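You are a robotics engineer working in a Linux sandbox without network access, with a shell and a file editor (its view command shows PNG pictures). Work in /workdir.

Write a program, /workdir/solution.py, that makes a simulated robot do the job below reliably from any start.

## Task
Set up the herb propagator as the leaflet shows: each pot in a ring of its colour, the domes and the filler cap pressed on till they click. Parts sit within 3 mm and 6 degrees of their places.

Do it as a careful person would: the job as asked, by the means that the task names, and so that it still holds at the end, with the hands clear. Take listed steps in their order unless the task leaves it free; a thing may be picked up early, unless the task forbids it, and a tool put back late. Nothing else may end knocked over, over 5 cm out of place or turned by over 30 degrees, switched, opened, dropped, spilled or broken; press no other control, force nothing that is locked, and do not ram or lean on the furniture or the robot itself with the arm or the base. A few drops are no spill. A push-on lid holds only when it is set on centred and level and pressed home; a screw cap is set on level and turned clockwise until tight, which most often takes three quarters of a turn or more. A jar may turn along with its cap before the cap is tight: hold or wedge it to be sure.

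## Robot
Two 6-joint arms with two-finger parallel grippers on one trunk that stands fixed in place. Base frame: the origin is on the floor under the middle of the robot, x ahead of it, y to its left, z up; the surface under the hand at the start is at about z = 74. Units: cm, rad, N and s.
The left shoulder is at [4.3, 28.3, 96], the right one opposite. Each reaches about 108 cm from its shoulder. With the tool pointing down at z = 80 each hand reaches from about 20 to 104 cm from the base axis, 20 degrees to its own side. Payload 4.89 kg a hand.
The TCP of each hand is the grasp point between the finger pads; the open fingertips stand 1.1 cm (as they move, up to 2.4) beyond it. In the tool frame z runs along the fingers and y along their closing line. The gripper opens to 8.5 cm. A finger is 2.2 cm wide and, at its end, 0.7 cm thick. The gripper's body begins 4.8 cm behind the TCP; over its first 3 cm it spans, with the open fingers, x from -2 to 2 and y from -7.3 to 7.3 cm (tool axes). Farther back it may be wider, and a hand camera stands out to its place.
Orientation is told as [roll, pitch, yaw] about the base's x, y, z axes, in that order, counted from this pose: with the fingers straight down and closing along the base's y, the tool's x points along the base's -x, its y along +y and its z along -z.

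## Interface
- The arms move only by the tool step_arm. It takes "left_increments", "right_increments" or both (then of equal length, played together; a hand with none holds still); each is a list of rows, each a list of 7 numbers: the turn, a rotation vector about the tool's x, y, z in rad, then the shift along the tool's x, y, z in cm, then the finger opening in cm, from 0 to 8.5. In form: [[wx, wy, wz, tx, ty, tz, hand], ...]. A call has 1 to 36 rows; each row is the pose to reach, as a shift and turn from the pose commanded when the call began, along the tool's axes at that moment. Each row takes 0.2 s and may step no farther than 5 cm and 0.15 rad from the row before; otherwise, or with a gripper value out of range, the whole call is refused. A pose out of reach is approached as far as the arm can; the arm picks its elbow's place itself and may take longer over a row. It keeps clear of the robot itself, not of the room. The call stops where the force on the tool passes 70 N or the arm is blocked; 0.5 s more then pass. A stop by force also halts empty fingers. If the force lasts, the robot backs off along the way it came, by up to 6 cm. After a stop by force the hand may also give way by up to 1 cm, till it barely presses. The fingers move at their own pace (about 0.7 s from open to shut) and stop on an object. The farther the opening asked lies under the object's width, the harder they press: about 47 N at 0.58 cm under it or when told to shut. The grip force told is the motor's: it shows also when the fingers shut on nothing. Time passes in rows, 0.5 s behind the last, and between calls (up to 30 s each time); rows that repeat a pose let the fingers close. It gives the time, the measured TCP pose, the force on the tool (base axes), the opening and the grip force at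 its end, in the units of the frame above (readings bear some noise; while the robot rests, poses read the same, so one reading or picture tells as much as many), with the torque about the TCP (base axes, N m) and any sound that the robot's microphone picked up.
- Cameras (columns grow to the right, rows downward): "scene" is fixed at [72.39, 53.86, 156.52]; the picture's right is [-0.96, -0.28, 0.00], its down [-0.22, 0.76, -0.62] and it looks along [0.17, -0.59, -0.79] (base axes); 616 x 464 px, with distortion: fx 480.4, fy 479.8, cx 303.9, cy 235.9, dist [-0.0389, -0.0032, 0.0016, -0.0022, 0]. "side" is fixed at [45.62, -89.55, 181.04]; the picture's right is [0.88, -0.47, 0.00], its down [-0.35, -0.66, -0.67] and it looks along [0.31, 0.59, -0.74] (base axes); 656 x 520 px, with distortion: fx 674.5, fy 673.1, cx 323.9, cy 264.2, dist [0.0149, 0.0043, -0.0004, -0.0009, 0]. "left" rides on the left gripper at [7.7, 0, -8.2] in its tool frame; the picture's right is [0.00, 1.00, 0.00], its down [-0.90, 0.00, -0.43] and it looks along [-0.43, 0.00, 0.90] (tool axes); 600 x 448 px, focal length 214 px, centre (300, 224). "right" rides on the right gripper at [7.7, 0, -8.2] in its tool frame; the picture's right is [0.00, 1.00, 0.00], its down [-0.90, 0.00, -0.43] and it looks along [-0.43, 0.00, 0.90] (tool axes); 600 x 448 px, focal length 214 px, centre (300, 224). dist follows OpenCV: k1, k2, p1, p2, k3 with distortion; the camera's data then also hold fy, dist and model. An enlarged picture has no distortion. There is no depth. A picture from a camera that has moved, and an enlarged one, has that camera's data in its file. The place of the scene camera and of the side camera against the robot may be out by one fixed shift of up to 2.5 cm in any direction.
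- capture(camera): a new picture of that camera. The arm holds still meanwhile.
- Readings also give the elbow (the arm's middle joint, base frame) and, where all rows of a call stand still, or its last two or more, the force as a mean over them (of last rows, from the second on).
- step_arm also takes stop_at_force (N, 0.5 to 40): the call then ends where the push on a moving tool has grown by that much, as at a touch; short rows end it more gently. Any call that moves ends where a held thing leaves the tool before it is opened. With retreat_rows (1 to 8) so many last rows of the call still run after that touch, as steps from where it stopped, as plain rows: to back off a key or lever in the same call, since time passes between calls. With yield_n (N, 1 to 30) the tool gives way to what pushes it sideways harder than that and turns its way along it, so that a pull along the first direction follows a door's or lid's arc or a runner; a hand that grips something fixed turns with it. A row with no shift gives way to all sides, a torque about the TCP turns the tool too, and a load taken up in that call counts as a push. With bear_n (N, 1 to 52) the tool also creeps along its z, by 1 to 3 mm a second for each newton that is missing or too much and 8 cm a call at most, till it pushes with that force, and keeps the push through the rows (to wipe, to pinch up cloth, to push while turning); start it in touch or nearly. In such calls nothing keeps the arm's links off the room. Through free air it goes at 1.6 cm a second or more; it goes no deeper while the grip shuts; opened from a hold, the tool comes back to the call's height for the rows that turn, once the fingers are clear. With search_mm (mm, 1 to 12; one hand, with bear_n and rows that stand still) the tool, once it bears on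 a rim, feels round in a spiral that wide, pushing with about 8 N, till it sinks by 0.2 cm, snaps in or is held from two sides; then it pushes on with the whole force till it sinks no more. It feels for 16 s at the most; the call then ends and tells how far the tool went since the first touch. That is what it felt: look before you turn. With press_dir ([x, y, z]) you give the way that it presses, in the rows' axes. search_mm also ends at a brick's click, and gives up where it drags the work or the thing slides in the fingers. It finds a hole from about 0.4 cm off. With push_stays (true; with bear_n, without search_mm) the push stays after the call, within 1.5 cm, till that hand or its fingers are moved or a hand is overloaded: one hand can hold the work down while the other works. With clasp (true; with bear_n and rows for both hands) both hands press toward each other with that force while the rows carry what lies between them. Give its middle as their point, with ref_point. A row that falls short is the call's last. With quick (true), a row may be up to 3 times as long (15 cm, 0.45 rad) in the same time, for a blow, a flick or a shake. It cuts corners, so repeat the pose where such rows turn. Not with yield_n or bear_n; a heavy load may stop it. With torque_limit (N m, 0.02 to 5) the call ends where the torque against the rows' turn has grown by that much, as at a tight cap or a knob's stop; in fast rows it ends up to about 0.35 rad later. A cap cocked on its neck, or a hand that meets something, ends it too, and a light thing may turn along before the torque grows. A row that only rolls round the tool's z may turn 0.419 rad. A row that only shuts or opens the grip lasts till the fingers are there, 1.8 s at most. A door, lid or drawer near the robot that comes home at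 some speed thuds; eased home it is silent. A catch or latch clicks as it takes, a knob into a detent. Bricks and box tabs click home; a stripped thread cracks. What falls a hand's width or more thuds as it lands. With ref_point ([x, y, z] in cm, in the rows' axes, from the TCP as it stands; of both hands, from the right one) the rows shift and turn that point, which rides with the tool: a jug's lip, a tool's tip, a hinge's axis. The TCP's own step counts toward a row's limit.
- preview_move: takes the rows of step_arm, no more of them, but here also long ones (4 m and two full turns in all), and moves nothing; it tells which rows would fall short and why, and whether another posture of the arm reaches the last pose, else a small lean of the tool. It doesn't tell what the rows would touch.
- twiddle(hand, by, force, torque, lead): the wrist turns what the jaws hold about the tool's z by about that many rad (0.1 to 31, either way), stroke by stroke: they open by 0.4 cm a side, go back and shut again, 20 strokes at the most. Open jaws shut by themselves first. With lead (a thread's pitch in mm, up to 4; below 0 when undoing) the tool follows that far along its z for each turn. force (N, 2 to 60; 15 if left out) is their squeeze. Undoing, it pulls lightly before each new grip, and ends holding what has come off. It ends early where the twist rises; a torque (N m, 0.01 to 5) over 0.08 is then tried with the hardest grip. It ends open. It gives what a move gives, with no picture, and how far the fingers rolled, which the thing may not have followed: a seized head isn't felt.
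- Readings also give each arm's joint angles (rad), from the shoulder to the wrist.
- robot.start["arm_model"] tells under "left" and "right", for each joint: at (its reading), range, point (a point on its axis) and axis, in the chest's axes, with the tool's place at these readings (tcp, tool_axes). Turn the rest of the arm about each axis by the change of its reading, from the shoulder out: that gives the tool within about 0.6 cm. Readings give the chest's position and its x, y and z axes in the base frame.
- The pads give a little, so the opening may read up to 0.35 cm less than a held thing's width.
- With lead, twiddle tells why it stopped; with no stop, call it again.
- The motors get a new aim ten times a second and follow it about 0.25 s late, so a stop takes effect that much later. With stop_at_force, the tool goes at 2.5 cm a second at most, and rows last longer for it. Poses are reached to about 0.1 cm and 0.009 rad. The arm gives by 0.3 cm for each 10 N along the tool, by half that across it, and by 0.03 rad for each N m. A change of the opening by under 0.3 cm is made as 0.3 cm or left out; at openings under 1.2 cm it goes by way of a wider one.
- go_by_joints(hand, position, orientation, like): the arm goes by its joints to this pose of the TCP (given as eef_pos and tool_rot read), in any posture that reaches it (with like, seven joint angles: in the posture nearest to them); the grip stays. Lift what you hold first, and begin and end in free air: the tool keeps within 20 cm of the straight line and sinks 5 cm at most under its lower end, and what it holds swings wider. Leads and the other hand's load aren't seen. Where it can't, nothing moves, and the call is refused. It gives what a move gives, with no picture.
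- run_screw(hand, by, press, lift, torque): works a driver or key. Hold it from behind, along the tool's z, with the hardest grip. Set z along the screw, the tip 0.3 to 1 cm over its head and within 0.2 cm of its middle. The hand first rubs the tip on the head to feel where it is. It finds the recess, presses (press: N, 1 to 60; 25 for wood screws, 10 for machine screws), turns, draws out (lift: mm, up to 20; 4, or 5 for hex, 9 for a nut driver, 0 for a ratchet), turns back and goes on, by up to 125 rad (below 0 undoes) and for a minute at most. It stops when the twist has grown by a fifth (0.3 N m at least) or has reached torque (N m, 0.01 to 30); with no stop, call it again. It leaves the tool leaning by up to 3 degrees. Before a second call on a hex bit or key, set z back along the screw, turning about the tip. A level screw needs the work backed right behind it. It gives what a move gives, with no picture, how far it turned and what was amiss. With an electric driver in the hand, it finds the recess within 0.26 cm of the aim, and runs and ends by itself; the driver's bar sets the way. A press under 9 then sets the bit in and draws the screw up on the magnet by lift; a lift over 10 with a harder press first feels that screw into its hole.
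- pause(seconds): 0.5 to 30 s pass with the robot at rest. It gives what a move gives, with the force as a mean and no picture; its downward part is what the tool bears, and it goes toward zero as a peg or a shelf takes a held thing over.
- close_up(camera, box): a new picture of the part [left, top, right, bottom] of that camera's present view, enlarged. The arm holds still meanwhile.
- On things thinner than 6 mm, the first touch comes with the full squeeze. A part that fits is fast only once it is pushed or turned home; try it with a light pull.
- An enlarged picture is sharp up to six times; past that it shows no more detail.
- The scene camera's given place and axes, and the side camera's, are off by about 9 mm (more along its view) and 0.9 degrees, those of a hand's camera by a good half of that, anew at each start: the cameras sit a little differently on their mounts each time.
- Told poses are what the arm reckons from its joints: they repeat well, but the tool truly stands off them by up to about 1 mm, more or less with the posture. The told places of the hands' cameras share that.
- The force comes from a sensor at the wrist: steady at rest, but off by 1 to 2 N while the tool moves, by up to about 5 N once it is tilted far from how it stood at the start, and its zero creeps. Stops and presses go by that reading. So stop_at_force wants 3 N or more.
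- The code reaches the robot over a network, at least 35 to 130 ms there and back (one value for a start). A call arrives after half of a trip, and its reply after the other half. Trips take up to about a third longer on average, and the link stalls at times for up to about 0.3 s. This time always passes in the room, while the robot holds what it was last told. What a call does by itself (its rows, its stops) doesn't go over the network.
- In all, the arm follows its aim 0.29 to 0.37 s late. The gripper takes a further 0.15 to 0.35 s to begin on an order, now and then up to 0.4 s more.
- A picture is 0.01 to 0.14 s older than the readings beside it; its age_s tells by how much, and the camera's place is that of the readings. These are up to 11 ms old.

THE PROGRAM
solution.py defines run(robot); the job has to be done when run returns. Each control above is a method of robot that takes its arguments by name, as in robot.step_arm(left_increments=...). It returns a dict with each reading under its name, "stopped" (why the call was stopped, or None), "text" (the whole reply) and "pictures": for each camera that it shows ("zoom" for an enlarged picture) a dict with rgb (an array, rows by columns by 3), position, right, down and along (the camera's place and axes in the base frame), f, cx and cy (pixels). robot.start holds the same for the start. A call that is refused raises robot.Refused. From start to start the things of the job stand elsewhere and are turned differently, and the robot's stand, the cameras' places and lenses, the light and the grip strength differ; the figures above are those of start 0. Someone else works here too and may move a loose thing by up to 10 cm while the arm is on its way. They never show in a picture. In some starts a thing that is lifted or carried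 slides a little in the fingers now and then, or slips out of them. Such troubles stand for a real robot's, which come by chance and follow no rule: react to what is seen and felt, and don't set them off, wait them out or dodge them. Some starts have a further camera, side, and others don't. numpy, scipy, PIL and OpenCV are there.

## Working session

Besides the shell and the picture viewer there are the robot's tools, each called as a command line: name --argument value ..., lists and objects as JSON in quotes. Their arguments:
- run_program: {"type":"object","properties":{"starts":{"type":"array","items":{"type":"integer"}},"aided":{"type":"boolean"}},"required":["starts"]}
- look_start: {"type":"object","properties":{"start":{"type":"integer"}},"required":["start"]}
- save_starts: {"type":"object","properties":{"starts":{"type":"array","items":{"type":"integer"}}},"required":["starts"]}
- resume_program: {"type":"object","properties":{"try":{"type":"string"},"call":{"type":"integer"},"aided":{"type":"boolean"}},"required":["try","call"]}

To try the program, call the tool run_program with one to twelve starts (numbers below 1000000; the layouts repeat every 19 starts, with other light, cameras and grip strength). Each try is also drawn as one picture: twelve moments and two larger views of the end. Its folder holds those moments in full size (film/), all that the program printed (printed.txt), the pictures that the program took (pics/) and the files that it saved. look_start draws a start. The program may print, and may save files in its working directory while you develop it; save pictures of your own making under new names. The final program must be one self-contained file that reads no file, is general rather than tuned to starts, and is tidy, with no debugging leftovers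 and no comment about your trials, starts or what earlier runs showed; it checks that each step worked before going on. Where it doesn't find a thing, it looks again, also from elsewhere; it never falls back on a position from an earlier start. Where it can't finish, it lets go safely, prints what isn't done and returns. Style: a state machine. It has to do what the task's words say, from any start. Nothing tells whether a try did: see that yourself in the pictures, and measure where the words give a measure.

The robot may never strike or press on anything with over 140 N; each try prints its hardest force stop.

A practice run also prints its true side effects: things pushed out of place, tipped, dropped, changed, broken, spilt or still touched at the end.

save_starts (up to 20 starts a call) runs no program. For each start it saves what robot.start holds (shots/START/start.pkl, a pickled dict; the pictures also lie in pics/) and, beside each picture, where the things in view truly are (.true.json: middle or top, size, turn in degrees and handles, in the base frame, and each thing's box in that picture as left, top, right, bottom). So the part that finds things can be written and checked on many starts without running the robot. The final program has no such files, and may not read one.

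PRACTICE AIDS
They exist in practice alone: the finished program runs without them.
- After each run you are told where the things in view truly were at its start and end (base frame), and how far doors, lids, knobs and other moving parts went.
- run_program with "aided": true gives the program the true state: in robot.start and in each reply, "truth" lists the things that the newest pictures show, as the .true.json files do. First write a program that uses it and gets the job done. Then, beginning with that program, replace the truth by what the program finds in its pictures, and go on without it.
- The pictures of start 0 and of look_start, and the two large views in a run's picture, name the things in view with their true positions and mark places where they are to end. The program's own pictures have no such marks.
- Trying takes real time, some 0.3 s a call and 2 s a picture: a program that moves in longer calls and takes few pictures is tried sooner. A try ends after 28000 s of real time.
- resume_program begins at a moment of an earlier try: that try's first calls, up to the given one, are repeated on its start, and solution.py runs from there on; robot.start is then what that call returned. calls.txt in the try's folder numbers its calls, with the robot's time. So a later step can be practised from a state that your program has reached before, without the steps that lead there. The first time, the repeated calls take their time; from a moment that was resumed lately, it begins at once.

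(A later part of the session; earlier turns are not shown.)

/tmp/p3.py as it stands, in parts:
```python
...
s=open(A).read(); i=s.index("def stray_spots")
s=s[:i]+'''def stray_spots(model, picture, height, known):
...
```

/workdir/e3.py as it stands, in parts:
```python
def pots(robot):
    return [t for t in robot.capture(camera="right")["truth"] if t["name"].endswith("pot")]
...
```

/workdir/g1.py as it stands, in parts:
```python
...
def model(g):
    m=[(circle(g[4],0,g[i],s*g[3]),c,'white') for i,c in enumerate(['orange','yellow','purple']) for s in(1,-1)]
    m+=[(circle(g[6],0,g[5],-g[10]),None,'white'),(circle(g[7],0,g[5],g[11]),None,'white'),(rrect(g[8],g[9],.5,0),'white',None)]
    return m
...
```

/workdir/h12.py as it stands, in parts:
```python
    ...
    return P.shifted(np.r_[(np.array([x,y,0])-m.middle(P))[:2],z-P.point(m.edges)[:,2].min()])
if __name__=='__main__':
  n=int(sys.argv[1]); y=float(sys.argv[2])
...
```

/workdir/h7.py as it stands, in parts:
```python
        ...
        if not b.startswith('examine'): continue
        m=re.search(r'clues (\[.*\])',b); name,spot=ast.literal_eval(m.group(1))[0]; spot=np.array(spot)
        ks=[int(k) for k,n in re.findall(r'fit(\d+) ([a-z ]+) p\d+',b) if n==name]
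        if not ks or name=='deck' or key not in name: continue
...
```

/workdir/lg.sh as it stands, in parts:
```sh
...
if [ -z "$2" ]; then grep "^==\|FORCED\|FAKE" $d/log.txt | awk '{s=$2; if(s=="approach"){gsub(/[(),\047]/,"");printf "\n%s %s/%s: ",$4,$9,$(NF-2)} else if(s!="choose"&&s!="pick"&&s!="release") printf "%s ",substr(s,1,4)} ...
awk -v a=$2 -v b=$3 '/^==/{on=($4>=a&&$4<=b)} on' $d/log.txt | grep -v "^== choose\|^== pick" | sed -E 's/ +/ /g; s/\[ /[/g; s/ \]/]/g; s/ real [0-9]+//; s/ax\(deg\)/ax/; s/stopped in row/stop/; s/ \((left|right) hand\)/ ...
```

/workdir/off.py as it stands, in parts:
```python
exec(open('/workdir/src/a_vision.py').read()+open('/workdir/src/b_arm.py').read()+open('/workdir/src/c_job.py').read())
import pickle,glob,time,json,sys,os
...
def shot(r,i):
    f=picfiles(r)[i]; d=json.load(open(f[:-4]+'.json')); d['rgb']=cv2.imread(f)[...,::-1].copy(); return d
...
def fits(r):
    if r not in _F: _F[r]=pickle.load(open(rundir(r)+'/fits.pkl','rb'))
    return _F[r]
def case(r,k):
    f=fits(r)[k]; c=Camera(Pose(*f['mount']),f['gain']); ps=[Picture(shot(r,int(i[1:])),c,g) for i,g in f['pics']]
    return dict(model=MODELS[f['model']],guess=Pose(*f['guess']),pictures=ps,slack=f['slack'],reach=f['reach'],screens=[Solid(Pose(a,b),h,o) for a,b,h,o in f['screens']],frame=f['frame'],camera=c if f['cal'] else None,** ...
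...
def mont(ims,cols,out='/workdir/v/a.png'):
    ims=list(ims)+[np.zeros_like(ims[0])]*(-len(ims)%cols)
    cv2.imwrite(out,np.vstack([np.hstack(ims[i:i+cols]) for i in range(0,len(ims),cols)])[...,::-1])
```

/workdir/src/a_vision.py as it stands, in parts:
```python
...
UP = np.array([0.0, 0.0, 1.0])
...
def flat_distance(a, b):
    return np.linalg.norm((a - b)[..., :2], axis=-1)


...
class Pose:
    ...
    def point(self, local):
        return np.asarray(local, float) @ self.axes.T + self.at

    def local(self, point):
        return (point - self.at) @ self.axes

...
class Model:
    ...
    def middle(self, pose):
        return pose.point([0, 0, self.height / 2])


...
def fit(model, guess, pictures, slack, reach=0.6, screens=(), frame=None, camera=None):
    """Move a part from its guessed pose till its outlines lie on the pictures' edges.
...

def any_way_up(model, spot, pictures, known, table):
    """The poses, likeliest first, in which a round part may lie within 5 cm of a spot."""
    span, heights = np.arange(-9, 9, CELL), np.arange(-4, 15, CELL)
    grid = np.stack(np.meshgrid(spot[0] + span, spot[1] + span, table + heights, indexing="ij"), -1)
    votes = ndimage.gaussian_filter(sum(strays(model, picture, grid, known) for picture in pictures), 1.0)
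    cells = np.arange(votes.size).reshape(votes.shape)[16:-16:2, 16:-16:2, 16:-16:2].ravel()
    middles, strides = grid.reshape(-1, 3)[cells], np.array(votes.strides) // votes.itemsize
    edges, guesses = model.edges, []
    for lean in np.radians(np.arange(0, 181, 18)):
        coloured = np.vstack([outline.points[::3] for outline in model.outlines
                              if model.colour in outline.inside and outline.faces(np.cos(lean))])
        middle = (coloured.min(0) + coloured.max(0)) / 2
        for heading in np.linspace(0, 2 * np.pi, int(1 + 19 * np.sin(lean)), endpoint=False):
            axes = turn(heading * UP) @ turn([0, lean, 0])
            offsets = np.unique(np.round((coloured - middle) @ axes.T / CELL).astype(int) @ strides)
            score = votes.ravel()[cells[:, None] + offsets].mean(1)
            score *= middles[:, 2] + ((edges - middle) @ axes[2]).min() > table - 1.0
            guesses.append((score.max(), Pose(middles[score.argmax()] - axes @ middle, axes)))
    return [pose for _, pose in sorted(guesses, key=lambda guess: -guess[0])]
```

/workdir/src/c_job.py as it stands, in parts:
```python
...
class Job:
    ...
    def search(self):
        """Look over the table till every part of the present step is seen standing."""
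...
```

View /workdir/runs/040_start89/film.png

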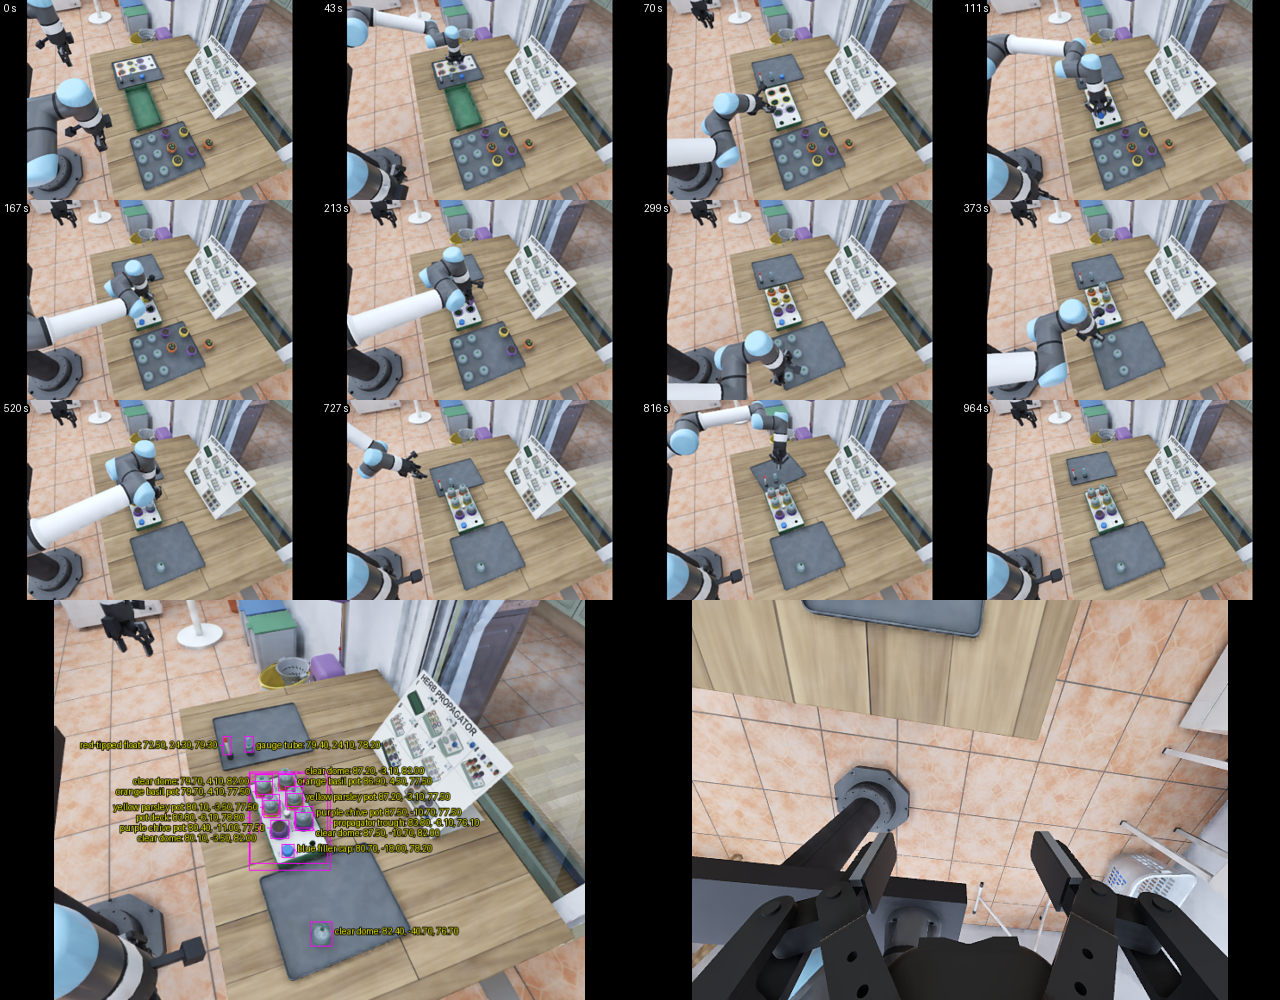

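```bash
cd /workdir && awk '/^==/{on=($6>=478&&$6<=560)} on' runs/040_start89/log.txt | grep -v "^== choose\|^== pick" | sed -E 's/ +/ /g; s/\[ /[/g; s/ \]/]/g; s/ real [0-9]+//' | cut -c1-200 | head -90
```

```text
== grasp call 300 t 478 ('dome', 'on the pot in the front purple ring', 0)
 #301 483s r 19rows [82.69 -26.55 77.37] [0.01 0.2 -1.4] F [0.1, -0.2, -0.5] gap 6.14 0.2 
 fit175 dome p115 s0.89 [82.56 -26.09 74.38] d [-0.02 0.01 -0.07] ax(deg) [-0. 0.] [48 14 0]/[48 14 0] 
 #303 484s r 1rows [82.69 -26.55 77.39] [0.01 0.2 -1.4] F [0.1, -0.2, -0.2] gap 4.74 10.8 
== carry call 303 t 484 ('dome', 'on the pot in the front purple ring', 1)
 #304 486s r 6rows [82.7 -26.55 89.48] [0.01 0.2 -1.4] F [0.4, -0.6, -1.8] gap 4.74 10.8 
 #305 488s r 8rows [80.03 -9.27 89.58] [0.01 0.2 -2.16] F [0.6, -0.9, -1.7] gap 4.74 10.7 
 #306 491s r 6rows [80.03 -9.35 85.12] [0. 0.2 -2.16] F [0.0, -0.4, -0.3] gap 4.85 15.3 
== align call 306 t 491 ('dome', 'on the pot in the front purple ring', 1)
 fit176 deck p116 s0.95 [83.72 -4.13 77.73] d [-0.05 -0.06 -0.07] ax(deg) [-0. 0.1] yaw -88.80 
 fit177 dome p117 s0.89 [80.3 -9.05 82.14] d [-0. -0.01 0.03] ax(deg) [0.6 0.5] [48 13 0]/[48 13 0] 
== insert call 308 t 491 ('dome', 'on the pot in the front purple ring', 1)
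 #309 493s r 7rows [79.96 -9.47 83.24] [0.01 0.21 -2.16] F [0.0, -0.4, -0.6] gap 4.85 15.8 
 #310 494s r 1rows [79.96 -9.47 83.24] [0.01 0.21 -2.16] F [-0.3, -0.4, -0.4] gap 6.22 0.0 
 #311 496s r 4rows [79.96 -9.48 89.4] [0.01 0.21 -2.16] F [-0.1, -0.1, -1.2] gap 6.22 0.1 
== check call 311 t 496 ('dome', 'on the pot in the front purple ring', 1)
 fit178 deck p118 s0.95 [83.66 -4.07 77.78] d [-0.06 0.06 -0.02] ax(deg) [0. 0.1] yaw -89.07 
 fit179 dome p119 s0.06 [79.82 -8.84 79.59] d [-0.35 0.09 0.01] ax(deg) [-0. 0.1] [3 0 0]/[48 0 0] 
== inspect call 313 t 496 ('dome', 'on the pot in the front purple ring', 1)
 #314 498s r 5rows [83.15 -4.49 92.62] [0. -0. -2.42] F [-0.1, -0.6, -0.8] gap 8.47 0.0 
 #316 500s r 7rows [75.72 -11.14 90.97] [0. 0.75 -2.41] F [0.9, -0.7, -0.8] gap 8.47 0.1 
 fit180 deck p120 s0.94 [83.68 -4.13 77.73] d [0.02 -0.05 -0.07] ax(deg) [0. 0.1] yaw -89.16 
 fit181 filler cap p121 s0.93 [80.24 -16.01 76.91] d [-0. -0.07 -0.08] ax(deg) [-0. 0.1] [76 0 0 0]/[76 0 0 0] 
 fit182 purple pot p121 s0.56 [80.11 -8.9 74.83] d [-0.08 0.08 0.02] ax(deg) [0.2 0.1] [0 27 0 41 22]/[0 71 0 41 55] 
 fit183 dome p121 s0.90 [87.14 6.32 79.41] d [-0.05 0.04 -0.22] ax(deg) [-0. 0.1] [96 4 0]/[96 34 0] 
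 fit184 dome p121 s0.87 [79.95 6.23 79.45] d [0.05 0. -0.17] ax(deg) [0. 0.1] [93 15 0]/[96 53 0] 
 fit185 dome p121 s0.91 [87.2 -1.27 79.47] d [-0.05 0.03 -0.16] ax(deg) [0. 0.1] [96 5 0]/[96 28 0] 
 fit186 dome p121 s0.92 [80.05 -1.43 79.49] d [0.02 -0.06 -0.15] ax(deg) [0. 0.1] [96 26 0]/[96 44 0] 
 fit187 dome p121 s0.90 [87.32 -8.86 79.49] d [-0.06 0.01 -0.16] ax(deg) [0. 0.1] [96 11 0]/[96 47 0] 
== examine call 317 t 500 ('dome', 'on the pot in the front purple ring', 1)
 clues [('dome', [80.3, -9.1, 82.7])]
 #318 503s r 11rows [76.61 -14.07 94.03] [0.4 0.21 -1.25] F [0.3, -0.6, -1.3] gap 8.47 0.1 
 #320 507s r 13rows [79.29 -9.86 95.54] [0.01 0. -2.46] F [0.5, -0.8, 0.0] gap 8.47 0.1 
 #322 509s r 7rows [72.73 -15.26 91.33] [-0.01 0.75 -2.45] F [0.4, -0.9, -0.4] gap 8.47 0.1 
 fit188 deck p125 s0.93 [83.71 -4.06 77.74] d [0.03 0.07 -0.06] ax(deg) [-0. 0.2] yaw -89.12 
 fit189 dome p124 s0.26 [85.06 -7.22 82.62] d [0.79 0.46 -1.57] ax(deg) [35.9 -44.4] [0 0 48]/[0 0 179] 
 fit190 dome p124 s0.22 [84.99 -16.35 85.05] d [-0.05 0.53 -0.13] ax(deg) [5.2 51.9] [0 0 17]/[0 0 72] 
 fit191 dome p124 s0.20 [83.39 -13.54 80.61] d [0. -0.01 0.] ax(deg) [41.4 3.5] [55 0 0]/[126 32 144] 
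 fit192 dome p124 s0.68 [86.57 -9.18 80.8] d [0.79 0.55 -1.79] ax(deg) [46.3 22.7] [0 0 30]/[0 0 38] 
 fit193 dome p124 s0.20 [83.39 -13.31 80.58] d [0.05 -0.47 -0.08] ax(deg) [41.5 0.3] [57 0 0]/[126 32 144] 
 fit194 dome p124 s0.19 [83.38 -13.37 80.6] d [0.39 -0.31 -0.57] ax(deg) [41.5 1.3] [54 0 0]/[126 32 144] 
 fit195 dome p124 s0.20 [83.41 -13.44 80.57] d [-0.06 -0.12 0.09] ax(deg) [41.1 2.1] [56 0 0]/[126 31 144] 
 fit196 dome p124 s0.12 [85.35 -12.31 81.95] d [-0.02 0.3 -0.09] ax(deg) [-9.5 -54.2] [19 7 4]/[42 35 144] 
== examine call 324 t 509 ('dome', 'on the pot in the front purple ring', 1)
 clues [('dome', [88.5, -8.2, 79.8])]
 #325 516s r 11rows [84.75 -13.16 91.11] [0.41 0.2 -1.29] F [-0.3, -1.2, -0.2] gap 8.47 0.0 
 #327 520s r 13rows [86.55 -9.35 92.66] [-0. -0. -2.48] F [0.0, -0.9, 0.1] gap 8.47 0.0 
 #329 522s r 7rows [80.85 -14.11 91.01] [0.01 0.75 -2.48] F [0.4, -1.0, -0.1] gap 8.47 0.1 
 fit197 deck p129 s0.93 [83.72 -4.14 77.72] d [0.01 -0.08 -0.07] ax(deg) [-0. 0.2] yaw -89.17 
 fit198 dome p128 s0.32 [84.57 -13.05 81.31] d [-0.14 -0.15 0.22] ax(deg) [10. -28.3] [20 2 0]/[48 69 0] 
 fit199 dome p128 s0.32 [85.38 -13.1 80.81] d [-0.52 -0.41 0.07] ax(deg) [1.2 -28.3] [20 4 0]/[48 72 0] 
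 fit200 dome p128 s0.30 [85.6 -13.18 80.64] d [-0.14 0.07 0.4] ax(deg) [-1.1 -27.4] [19 5 0]/[48 73 0] 
 fit201 dome p128 s0.35 [88.08 -15.37 79.97] d [-0.01 0.22 -0.04] ax(deg) [-12.5 52.8] [17 9 0]/[36 66 0] 
 fit202 dome p128 s0.79 [91.24 -14.21 76.18] d [-0.22 -0.42 -1.27] ax(deg) [-57.3 -1.] [0 24 24]/[0 33 24] 
 fit203 dome p128 s0.33 [90.31 -13.58 80.12] d [0.92 -0.58 -1.93] ax(deg) [-49.1 -1.7] [0 0 60]/[0 0 177] 
 fit204 dome p128 s0.20 [86.72 -14.29 78.72] d [0. 0.01 -0.06] ax(deg) [57.1 4.8] [27 0 6]/[39 0 121] 
 fit205 dome p128 s0.37 [90.76 -15.13 79.3] d [0.11 -0.8 -1.26] ax(deg) [-54.2 -1.3] [0 0 48]/[0 0 125] 
== examine call 331 t 522 ('dome', 'on the pot in the front purple ring', 1)
 clues [('dome', [88.8, -14.3, 76.3])]
 #332 529s r 11rows [84.79 -18.94 90.98] [0.4 0.21 -1.34] F [-0.3, -0.9, -0.3] gap 8.47 0.1 
 #334 532s r 13rows [87.76 -15. 91.06] [0.01 -0. -2.55] F [0.0, -1.1, 0.1] gap 8.47 0.1 
 #336 534s r 7rows [80.82 -19.79 90.91] [-0. 0.75 -2.55] F [0.5, -0.9, -0.5] gap 8.47 0.0 
 fit206 deck p133 s0.93 [83.66 -4.09 77.69] d [-0.06 0.04 -0.1] ax(deg) [-0.1 0.2] yaw -89.18 
 fit207 dome p132 s0.78 [91.19 -13.26 76.01] d [-0.05 0.13 -0.01] ax(deg) [-57.2 -1.4] [0 24 18]/[0 24 18] 
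 fit208 dome p132 s0.57 [84.66 -18.76 76.13] d [-0.1 0.13 -0.02] ax(deg) [-0.7 57.2] [0 0 43]/[0 0 70] 
 fit209 dome p132 s0.48 [91.82 -16.07 76.12] d [0.14 -0.01 0.03] ax(deg) [-56. -1.2] [0 0 42]/[0 0 81] 
 fit210 dome p132 s0.51 [85.8 -18.82 76.09] d [-0.28 0.14 0.03] ax(deg) [-1.2 57.] [0 0 44]/[0 0 80] 
 fit211 dome p132 s0.48 [91.74 -14.45 76.08] d [0.15 -0. 0.02] ax(deg) [-56.2 -1.4] [0 0 40]/[0 0 77] 
 fit212 dome p132 s0.30 [86.06 -17.79 73.68] d [1.41 0.72 -0.91] ax(deg) [14.7 21.1] [20 0 0]/[56 26 0] 
 fit213 dome p132 s0.34 [86.2 -18.26 73.89] d [0.8 0.16 -0.21] ax(deg) [13.3 26.5] [28 0 0]/[70 36 0] 
 fit214 dome p132 s0.28 [85.51 -19.53 74.76] d [-0.01 0. -0.01] ax(deg) [21.2 41.5] [8 0 0]/[13 65 0] 
== relay call 338 t 534 None
== make_room call 338 t 534 None
== fetch_rake call 338 t 534 None
== nudge call 338 t 534 None
== examine call 338 t 534 None
 clues [('dome', [88.8, -13.3, 76.1])]
 #339 543s r 12rows [84.72 -17.87 91.] [0.4 0.2 -1.33] F [-0.7, -1.2, -0.8] gap 8.47 0.0 
 #341 547s r 13rows [87.79 -14.11 91.01] [0. -0. -2.54] F [-0.3, -1.3, -0.2] gap 8.47 0.1 
 #343 549s r 7rows [80.71 -18.8 91.02] [0. 0.75 -2.54] F [0.5, -0.5, -0.1] gap 8.47 0.0 
 fit215 deck p137 s0.91 [83.65 -4.13 77.7] d [-0.01 -0.04 -0.1] ax(deg) [-0. 0.2] yaw -89.14 
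 fit216 dome p136 s0.74 [91.15 -13.57 75.96] d [-0.01 0. -0.01] ax(deg) [-57.2 -1.2] [0 21 14]/[0 21 14] 
 fit217 dome p136 s0.77 [91.39 -14.15 75.75] d [0.01 0.07 -0.27] ax(deg) [-56.9 -1.1] [0 0 32]/[0 25 32] 
 fit218 dome p136 s0.74 [91.3 -16.27 75.68] d [-0.04 0.6 -0.08] ax(deg) [-56.6 0.] [0 0 28]/[0 18 29] 
 fit219 dome p136 s0.78 [85.32 -18.7 75.95] d [0.12 0.08 -0.01] ax(deg) [-0.6 57.2] [0 6 20]/[0 6 20] 
 fit220 dome p136 s0.57 [85.44 -18.73 75.99] d [0. 0.28 0.] ax(deg) [-0.8 57.2] [0 0 38]/[0 0 61] 
 fit221 dome p136 s0.40 [91.54 -14.8 76.01] d [-0.01 -0.17 -0.] ax(deg) [-57. -1.1] [0 12 25]/[0 12 59] 
 fit222 dome p136 s0.40 [85.26 -17.42 73.79] d [0.64 -0.24 -0.39] ax(deg) [23.8 16.8] [22 0 0]/[48 8 0] 
 fit223 dome p136 s0.38 [91.57 -15.98 76.02] d [0.04 -0.17 0.] ax(deg) [-57. -1.4] [0 12 23]/[0 13 58] 
== relay call 345 t 549 None
```

```bash
cd /workdir && grep -n "clues" runs/040_start89/log.txt | cut -c1-150 | sed -E 's/ +/ /g'; tail -n 32 runs/040_start89/log.txt | sed -E 's/ +/ /g; s/\[ /[/g; s/ \]/]/g; s/ real [0-9]+//' | grep -v "^ fit" | cut -c1-170; grep -c "^== choose" runs/040_start89/log.txt
```

```text
545: clues [('dome', [80.3, -9.1, 82.7])]
560: clues [('dome', [88.5, -8.2, 79.8])]
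575: clues [('dome', [88.8, -14.3, 76.3])]
596: clues [('dome', [88.8, -13.3, 76.1])]
617: clues [('dome', [85.3, -16.3, 75.8])]
638: clues [('dome', [88.9, -15.6, 76.1])]
659: clues [('dome', [86.8, -16.1, 76.1])]
680: clues [('dome', [85.6, -16.2, 76.1])]
701: clues [('dome', [88.9, -16.1, 76.0])]
737: clues [('gauge tube', [83.5, 8.2, 76.5]), ('gauge tube', [83.5, 8.2, 76.5]), ('gauge tube', [78.0, -23.0, 76.5]), ('gauge tube', [81.2, 14.0
752: clues [('gauge tube', [83.5, 8.2, 76.5]), ('gauge tube', [78.0, -23.0, 76.5]), ('gauge tube', [81.2, 14.0, 76.5]), ('float', [75.9, 19.3, 79
755: clues [('gauge tube', [78.0, -23.0, 76.5]), ('gauge tube', [81.2, 14.0, 76.5]), ('float', [75.9, 19.3, 79.2])]
770: clues [('gauge tube', [81.2, 14.0, 76.5]), ('float', [75.9, 19.3, 79.2])]
786: clues [('float', [75.9, 19.3, 79.2])]
819: clues [('gauge tube', [85.0, 16.8, 76.5]), ('gauge tube', [85.0, 17.0, 76.5]), ('gauge tube', [85.2, 16.0, 76.5]), ('gauge tube', [85.2, 16.
851: clues [('gauge tube', [80.2, 18.2, 76.5]), ('gauge tube', [80.2, 18.2, 76.5])]
882: clues [('gauge tube', [79.2, 23.8, 76.5]), ('gauge tube', [79.5, 23.8, 76.5])]
903: clues [('gauge tube', [79.5, 24.1, 78.2])]
924: clues [('gauge tube', [79.5, 24.1, 78.2])]
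945: clues [('gauge tube', [79.5, 24.1, 78.3])]
966: clues [('gauge tube', [79.5, 24.1, 78.2])]
== choose call 501 t 938 None
== pick call 501 t 938 None
== relay call 501 t 938 None
== make_room call 501 t 938 None
== fetch_rake call 501 t 938 None
== nudge call 501 t 938 None
== choose call 501 t 938 None
== examine call 501 t 938 None
 clues [('gauge tube', [79.5, 24.1, 78.2])]
 #502 948s l 12rows [74.47 20.48 90.98] [0.4 0.2 -1.57] F [-1.2, 1.7, 0.4] gap 8.51 0.0 
 #504 951s l 13rows [78.28 23.51 91.09] [0. -0. -2.77] F [-1.1, 1.0, -1.4] gap 8.51 0.1 
 #506 953s l 7rows [70.43 20.62 91.06] [-0.01 0.75 -2.77] F [-0.8, 1.7, 0.2] gap 8.51 0.1 
== choose call 507 t 953 None
== pick call 507 t 953 None
== choose call 507 t 953 None
== finish call 507 t 953 None
 #508 963s l 11rows [53.95 47.93 104.85] [0.01 -0. -2.2] F [-1.3, 1.3, -0.5] gap 8.51 0.1 
 #509 964s r 2rows [54.06 -47.96 104.91] [-0. -0. -2.99] F [-0.3, -0.7, -0.4] gap 8.47 0.1 
60
```

```bash
cd /workdir && python - <<'EOF'
exec(open('/workdir/off.py').read())
ims=[cv2.resize(shot('40_89',i)['rgb'],(450,336)) for i in (116,117,118,119,120,121)]
mont(ims,3)
EOF
```

```text
(no output)
```

View /workdir/v/a.png

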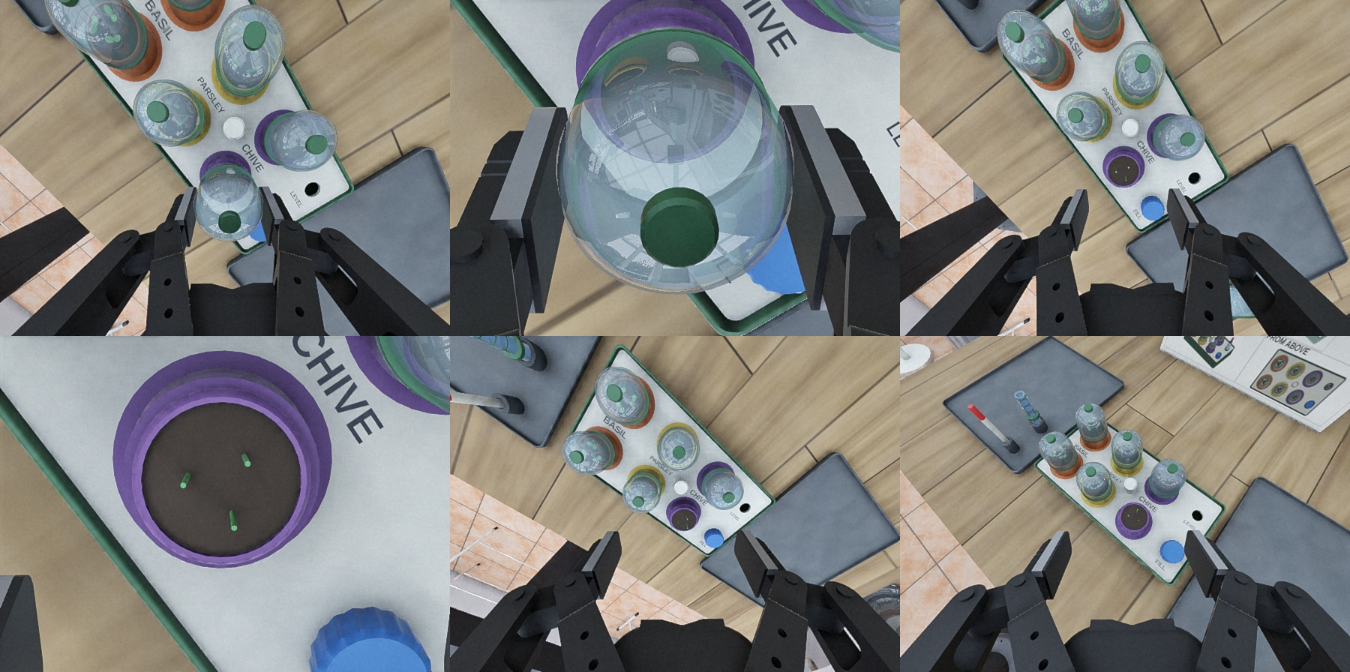

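```bash
cd /workdir; cat dz.py; cat > /tmp/dc.py <<'EOF'
exec(open('/workdir/off.py').read())
rows=[]
for d in sorted(glob.glob('/workdir/runs/0[234]*_start*')):
    if not os.path.exists(d+'/fits.pkl') or int(os.path.basename(d)[:3])<22 or not os.path.exists(d+'/log.txt'): continue
    name=os.path.basename(d).replace('_start','_').lstrip('0'); F=fits(name)
    B=open(d+'/log.txt').read().split('\n== '); pots={}
    def ids(b,n): return [int(k) for k in re.findall(r'fit(\d+) [a-z ]*%s p'%n,b)]
    def tools(b): return [np.array(m.split(),float) for m in re.findall(r'rows \[([^\]]*)\]',b)]
    last=None
    for i,b in enumerate(B):
        w=re.search(r'(front|back) (orange|yellow|purple) ring',b.split('\n')[0])
        if b.startswith('check ') and w and "pot'," in b.split('\n')[0] and ids(b,'pot') and ids(b,'deck'):
            pots[w.group(0)]=Pose(*F[ids(b,'deck')[-1]]['pose']).local(F[ids(b,'pot')[-1]]['pose'][0])
        if b.startswith('insert') and "'dome'" in b.split('\n')[0] and w and w.group(0) in pots and B[i-1].startswith('align') and B[i+1].startswith('check '):
            a,c=B[i-1],B[i+1]
            if not ids(a,'dome') or not ids(a,'deck') or not ids(c,'dome') or not ids(c,'deck'): continue
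            base=Pose(*F[ids(a,'deck')[-1]]['pose']); dome=Pose(*F[ids(a,'dome')[0]]['pose'])
            t0=(tools(B[i-2])+tools(a))[-1]; t1=tools(b)[0]
            rel=dome.at+t1-t0+3*(dome.axis-UP)-base.point(pots[w.group(0)])
            fc=F[ids(c,'dome')[-1]]; after=Pose(*F[ids(c,'deck')[-1]]['pose']).local(fc['pose'][0])-pots[w.group(0)]
            rows.append((name,w.group(0),rel,after,fc['score'],np.degrees(dome.lean)))
R=np.array([r[2] for r in rows]); e=np.hypot(R[:,0],R[:,1])
print(len(rows),'mean',R.mean(0),'std',R.std(0),'pct',np.percentile(e,[50,75,90,97,100]))
for k in np.argsort(-e)[:12]: r=rows[k]; print(r[0],r[1],r[2].round(2),'after',r[3].round(2),'s%.2f lean%.1f'%r[4:])
print('lost:')
for r in rows:
    if r[4]<0.5: print(r[0],r[1],r[2].round(2),'s%.2f lean%.1f'%r[4:])
A=np.array([r[3] for r in rows if r[4]>0.5]); print('after',A.mean(0),A.std(0))
EOF
python /tmp/dc.py
```

```text
# dz.py RUN... : per dome: where it was let go against its pot's true place (aided runs)
import sys,re,numpy as np
exec(open('/workdir/off.py').read())
for r in sys.argv[1:]:
    F=fits(r); o=[]
    L=open(rundir(r)+'/log.txt').read().split('\n')
    for i,l in enumerate(L):
        if l.startswith('== insert') and "('dome'" in l:
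            k=int(re.findall(r'fit(\d+) dome',L[i-1])[0]); f=F[k]
            num=lambda s:np.array(re.findall(r'rows \[([^\]]+)\]',s)[0].split(),float)
            a=num(next(x for x in L[i::-1] if 'rows [' in x)); b=num(L[i+1]); p=f['pose'][0]+b-a
            pots=[t for t in f['truth'] if 'pot' in t['name'] and 'deck' not in t['name']]
            t=min(pots,key=lambda t:np.hypot(*(np.array(t['centre'])-p)[:2]))
            d=min((x for x in f['truth'] if 'dome' in x['name']),key=lambda x:np.linalg.norm(np.array(x['centre'])-f['pose'][0]-[0,0,2.4]))
            e=f['pose'][0]+[0,0,2.4]-d['centre']
            o.append('%s z%.2f%s'%((p-t['centre'])[:2].round(2),p[2]-79.6,' e%s'%e.round(2) if np.linalg.norm(e)<1 else ''))
    print(r,'; '.join(o))
324 mean [ 0.002 -0.005  5.39 ] std [0.14  0.066 0.064] pct [0.064 0.087 0.118 0.147 2.335]
22_32 back yellow ring [-2.24 -0.67  5.16] after [-0.06 -0.08  4.82] s0.87 lean0.4
22_36 back purple ring [-0.63  0.07  5.14] after [0.01 0.03 4.79] s0.76 lean1.7
40_88 back orange ring [0.16 0.12 5.42] after [-0.01  0.01  4.84] s0.89 lean0.3
22_37 back yellow ring [ 0.11 -0.16  5.36] after [-0.04  0.03  4.84] s0.89 lean0.2
40_88 back purple ring [0.18 0.02 5.44] after [ 0.02 -0.03  4.81] s0.89 lean0.3
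40_88 front yellow ring [ 0.16 -0.05  5.48] after [-0.03 -0.04  4.82] s0.89 lean0.2
32_48 back purple ring [-0.16  0.01  5.33] after [-0.01  0.06  4.81] s0.89 lean0.5
40_89 front yellow ring [-0.05 -0.15  5.4 ] after [-0.02  0.02  4.85] s0.89 lean0.3
30_70 back orange ring [ 0.03 -0.15  5.2 ] after [-0.05  0.    4.82] s0.87 lean0.4
30_66 back yellow ring [0.13 0.08 5.42] after [-0.05  0.01  4.78] s0.89 lean0.0
22_32 front yellow ring [ 0.13 -0.07  5.46] after [-0.08 -0.    4.86] s0.89 lean0.4
30_777001 back yellow ring [0.06 0.13 5.37] after [ 0.03 -0.01  4.85] s0.89 lean0.2
lost:
27_41 front yellow ring [ 0.1  -0.07  5.56] s0.19 lean0.6
27_42 front orange ring [0.02 0.07 5.52] s0.00 lean0.8
27_43 front orange ring [-0.02 -0.01  5.62] s0.00 lean0.8
31_72 back orange ring [-0.14  0.02  5.35] s0.00 lean0.2
40_89 front purple ring [ 0.   -0.13  5.46] s0.06 lean0.8
after [-0.01   0.01   4.825] [0.035 0.043 0.03 ]
```

```bash
cd /workdir && cat > h14.py <<'EOF'
# h14.py RUN.. : per examine, how much stray colour backs the best guess, and what was found
src=open('/workdir/off.py').read()
exec(src)
import ast, inspect, collections
from multiprocessing import Pool
code=open('/workdir/src/a_vision.py').read(); code=code[code.index('def any_way_up'):]
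exec(code[:code.rindex('    return')]+'    return sorted(guesses, key=lambda guess: -guess[0])\n')
def one(d):
    r=os.path.basename(d).replace('_start','_').lstrip('0'); out=[]
    L=open(d+'/log.txt').read().split('\n== '); F=fits(r); seen=[]
    for b in L:
        if not b.startswith('examine'): continue
        m=re.search(r'clues (\[.*\])',b); name,spot=ast.literal_eval(m.group(1))[0]; spot=np.array(spot)
        ks=[int(k) for k,n in re.findall(r'fit(\d+) ([a-z ]+) p\d+',b) if n==name]
        if not ks or name=='deck': continue
        if any(n==name and flat_distance(s,spot)<1.0 for n,s in seen): continue
        seen.append((name,spot))
        c=case(r,ks[0]); model=c['model']; pics=c['pictures']; scr=c['screens']
        known=[s for s in scr if not (abs(s.half[0]-14.2)<.01 or (s.is_round and abs(s.half[0]-1.0)<.01))]
        g=any_way_up(model,spot,pics,known,74.0)
        k=max(ks,key=lambda k:F[k]['score']); p=Pose(*F[k]['pose']); T=F[k]['truth'] or []
        T=[np.linalg.norm(np.array(x['centre'])-model.middle(p)) for x in T if name.split()[0] in x['name']]
        out.append((r,k,name,g[0][0],F[k]['score'],min(T) if T else -1,flat_distance(model.middle(p),spot),model.middle(p)[2],np.degrees(p.lean)))
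    return out
if __name__=='__main__':
    D=[d for a in sys.argv[1:] for d in sorted(glob.glob('/workdir/runs/%03d_start*'%int(a))) if os.path.exists(d+'/fits.pkl')]
    with Pool(8) as p: R=sum(p.map(one,D),[])
    pickle.dump(R,open('/tmp/h14.pkl','wb'))
    for name in sorted({r[2].split()[-1] for r in R}):
        A=sorted([r for r in R if r[2].split()[-1]==name and r[4]>0.55],key=lambda r:r[3])
        print(name,len(A),'accepted; lowest votes:','; '.join('%s/%d v%.2f s%.2f err%.1f off%.0f z%.0f l%.0f'%(r[0],r[1],*r[3:]) for r in A[:9]))
        print('   median %.2f'%np.median([r[3] for r in A]),'| none found:',np.round(sorted(r[3] for r in R if r[2].split()[-1]==name and r[4]<=0.55),2))
EOF
nproc; OMP_NUM_THREADS=1 OPENBLAS_NUM_THREADS=1 timeout 560 python h14.py 28 31 32 33 34 36 40
```

```text
2
cap 15 accepted; lowest votes: 32_61/45 v1.88 s0.95 err0.0 off7 z76 l0; 33_66/73 v2.43 s0.96 err0.1 off0 z76 l1; 34_47/36 v2.47 s0.93 err0.2 off0 z76 l89; 33_61/79 v2.62 s0.91 err0.1 off0 z75 l0; 33_42/80 v2.67 s0.91 err0.1 off0 z75 l0; 32_61/48 v2.72 s0.96 err0.1 off0 z76 l3; 33_40/59 v2.72 s0.94 err0.0 off0 z76 l3; 34_45/41 v2.72 s0.88 err0.2 off0 z76 l179; 33_46/55 v2.72 s0.92 err0.1 off0 z76 l4
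   median 2.72 | none found: []
dome 32 accepted; lowest votes: 40_89/192 v0.10 s0.68 err-1.0 off8 z80 l116; 40_89/202 v0.11 s0.79 err-1.0 off6 z76 l88; 40_89/225 v0.26 s0.80 err-1.0 off4 z76 l93; 28_53/306 v0.27 s0.96 err1.7 off2 z77 l145; 40_89/207 v0.41 s0.78 err-1.0 off1 z76 l88; 28_50/179 v0.44 s0.94 err4.8 off3 z78 l50; 40_89/244 v0.44 s0.89 err-1.0 off1 z76 l91; 40_89/219 v0.45 s0.78 err-1.0 off5 z76 l92; 28_53/242 v0.48 s0.69 err4.1 off0 z77 l93
   median 0.88 | none found: [0.   0.27 0.47 0.55 1.98]
float 17 accepted; lowest votes: 28_46/298 v0.74 s0.64 err2.1 off2 z77 l116; 34_43/95 v0.77 s0.94 err0.2 off8 z78 l87; 28_50/423 v0.94 s0.70 err7.6 off5 z87 l177; 34_44/67 v1.06 s0.94 err0.1 off1 z79 l0; 40_89/297 v1.14 s0.72 err-1.0 off6 z87 l178; 34_45/131 v1.15 s0.94 err0.2 off3 z83 l0; 34_41/73 v1.18 s0.93 err0.1 off3 z83 l0; 28_50/412 v1.37 s0.85 err0.1 off6 z79 l0; 36_8/138 v1.65 s0.98 err0.0 off0 z79 l0
   median 1.65 | none found: [0.43 0.66 0.75]
pot 71 accepted; lowest votes: 28_47/60 v0.93 s0.89 err0.7 off7 z77 l1; 33_40/124 v0.99 s0.82 err0.8 off6 z78 l0; 36_8/75 v1.11 s0.94 err0.7 off7 z78 l0; 33_40/139 v1.13 s0.90 err0.8 off1 z77 l1; 36_8/154 v1.33 s0.93 err0.7 off0 z77 l75; 36_1/128 v1.33 s0.78 err0.7 off1 z76 l74; 36_8/214 v1.34 s0.91 err0.7 off1 z77 l75; 36_1/216 v1.34 s0.72 err0.7 off0 z76 l74; 36_13/140 v1.36 s0.79 err0.5 off0 z76 l75
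   median 1.73 | none found: [0.   0.   0.   0.04 0.04 0.05 0.05 0.05 0.05 0.07 0.24 1.9 ]
tube 28 accepted; lowest votes: 34_41/47 v0.06 s0.85 err0.1 off0 z78 l1; 34_44/47 v0.65 s0.86 err0.1 off0 z79 l26; 28_50/403 v0.72 s0.76 err0.0 off8 z78 l0; 34_43/63 v1.09 s0.83 err0.1 off0 z75 l94; 33_42/257 v1.14 s0.70 err0.1 off1 z77 l89; 34_45/62 v1.14 s0.78 err0.2 off0 z76 l93; 28_50/597 v1.15 s0.71 err0.1 off0 z78 l0; 28_50/564 v1.16 s0.67 err0.1 off1 z78 l0; 40_89/330 v1.17 s0.73 err-1.0 off0 z78 l0
   median 1.18 | none found: [0.   0.26 0.26 0.27 0.33 0.42 0.53 0.6  0.71 0.79 1.08 1.09 1.09 2.99 2.99]
```

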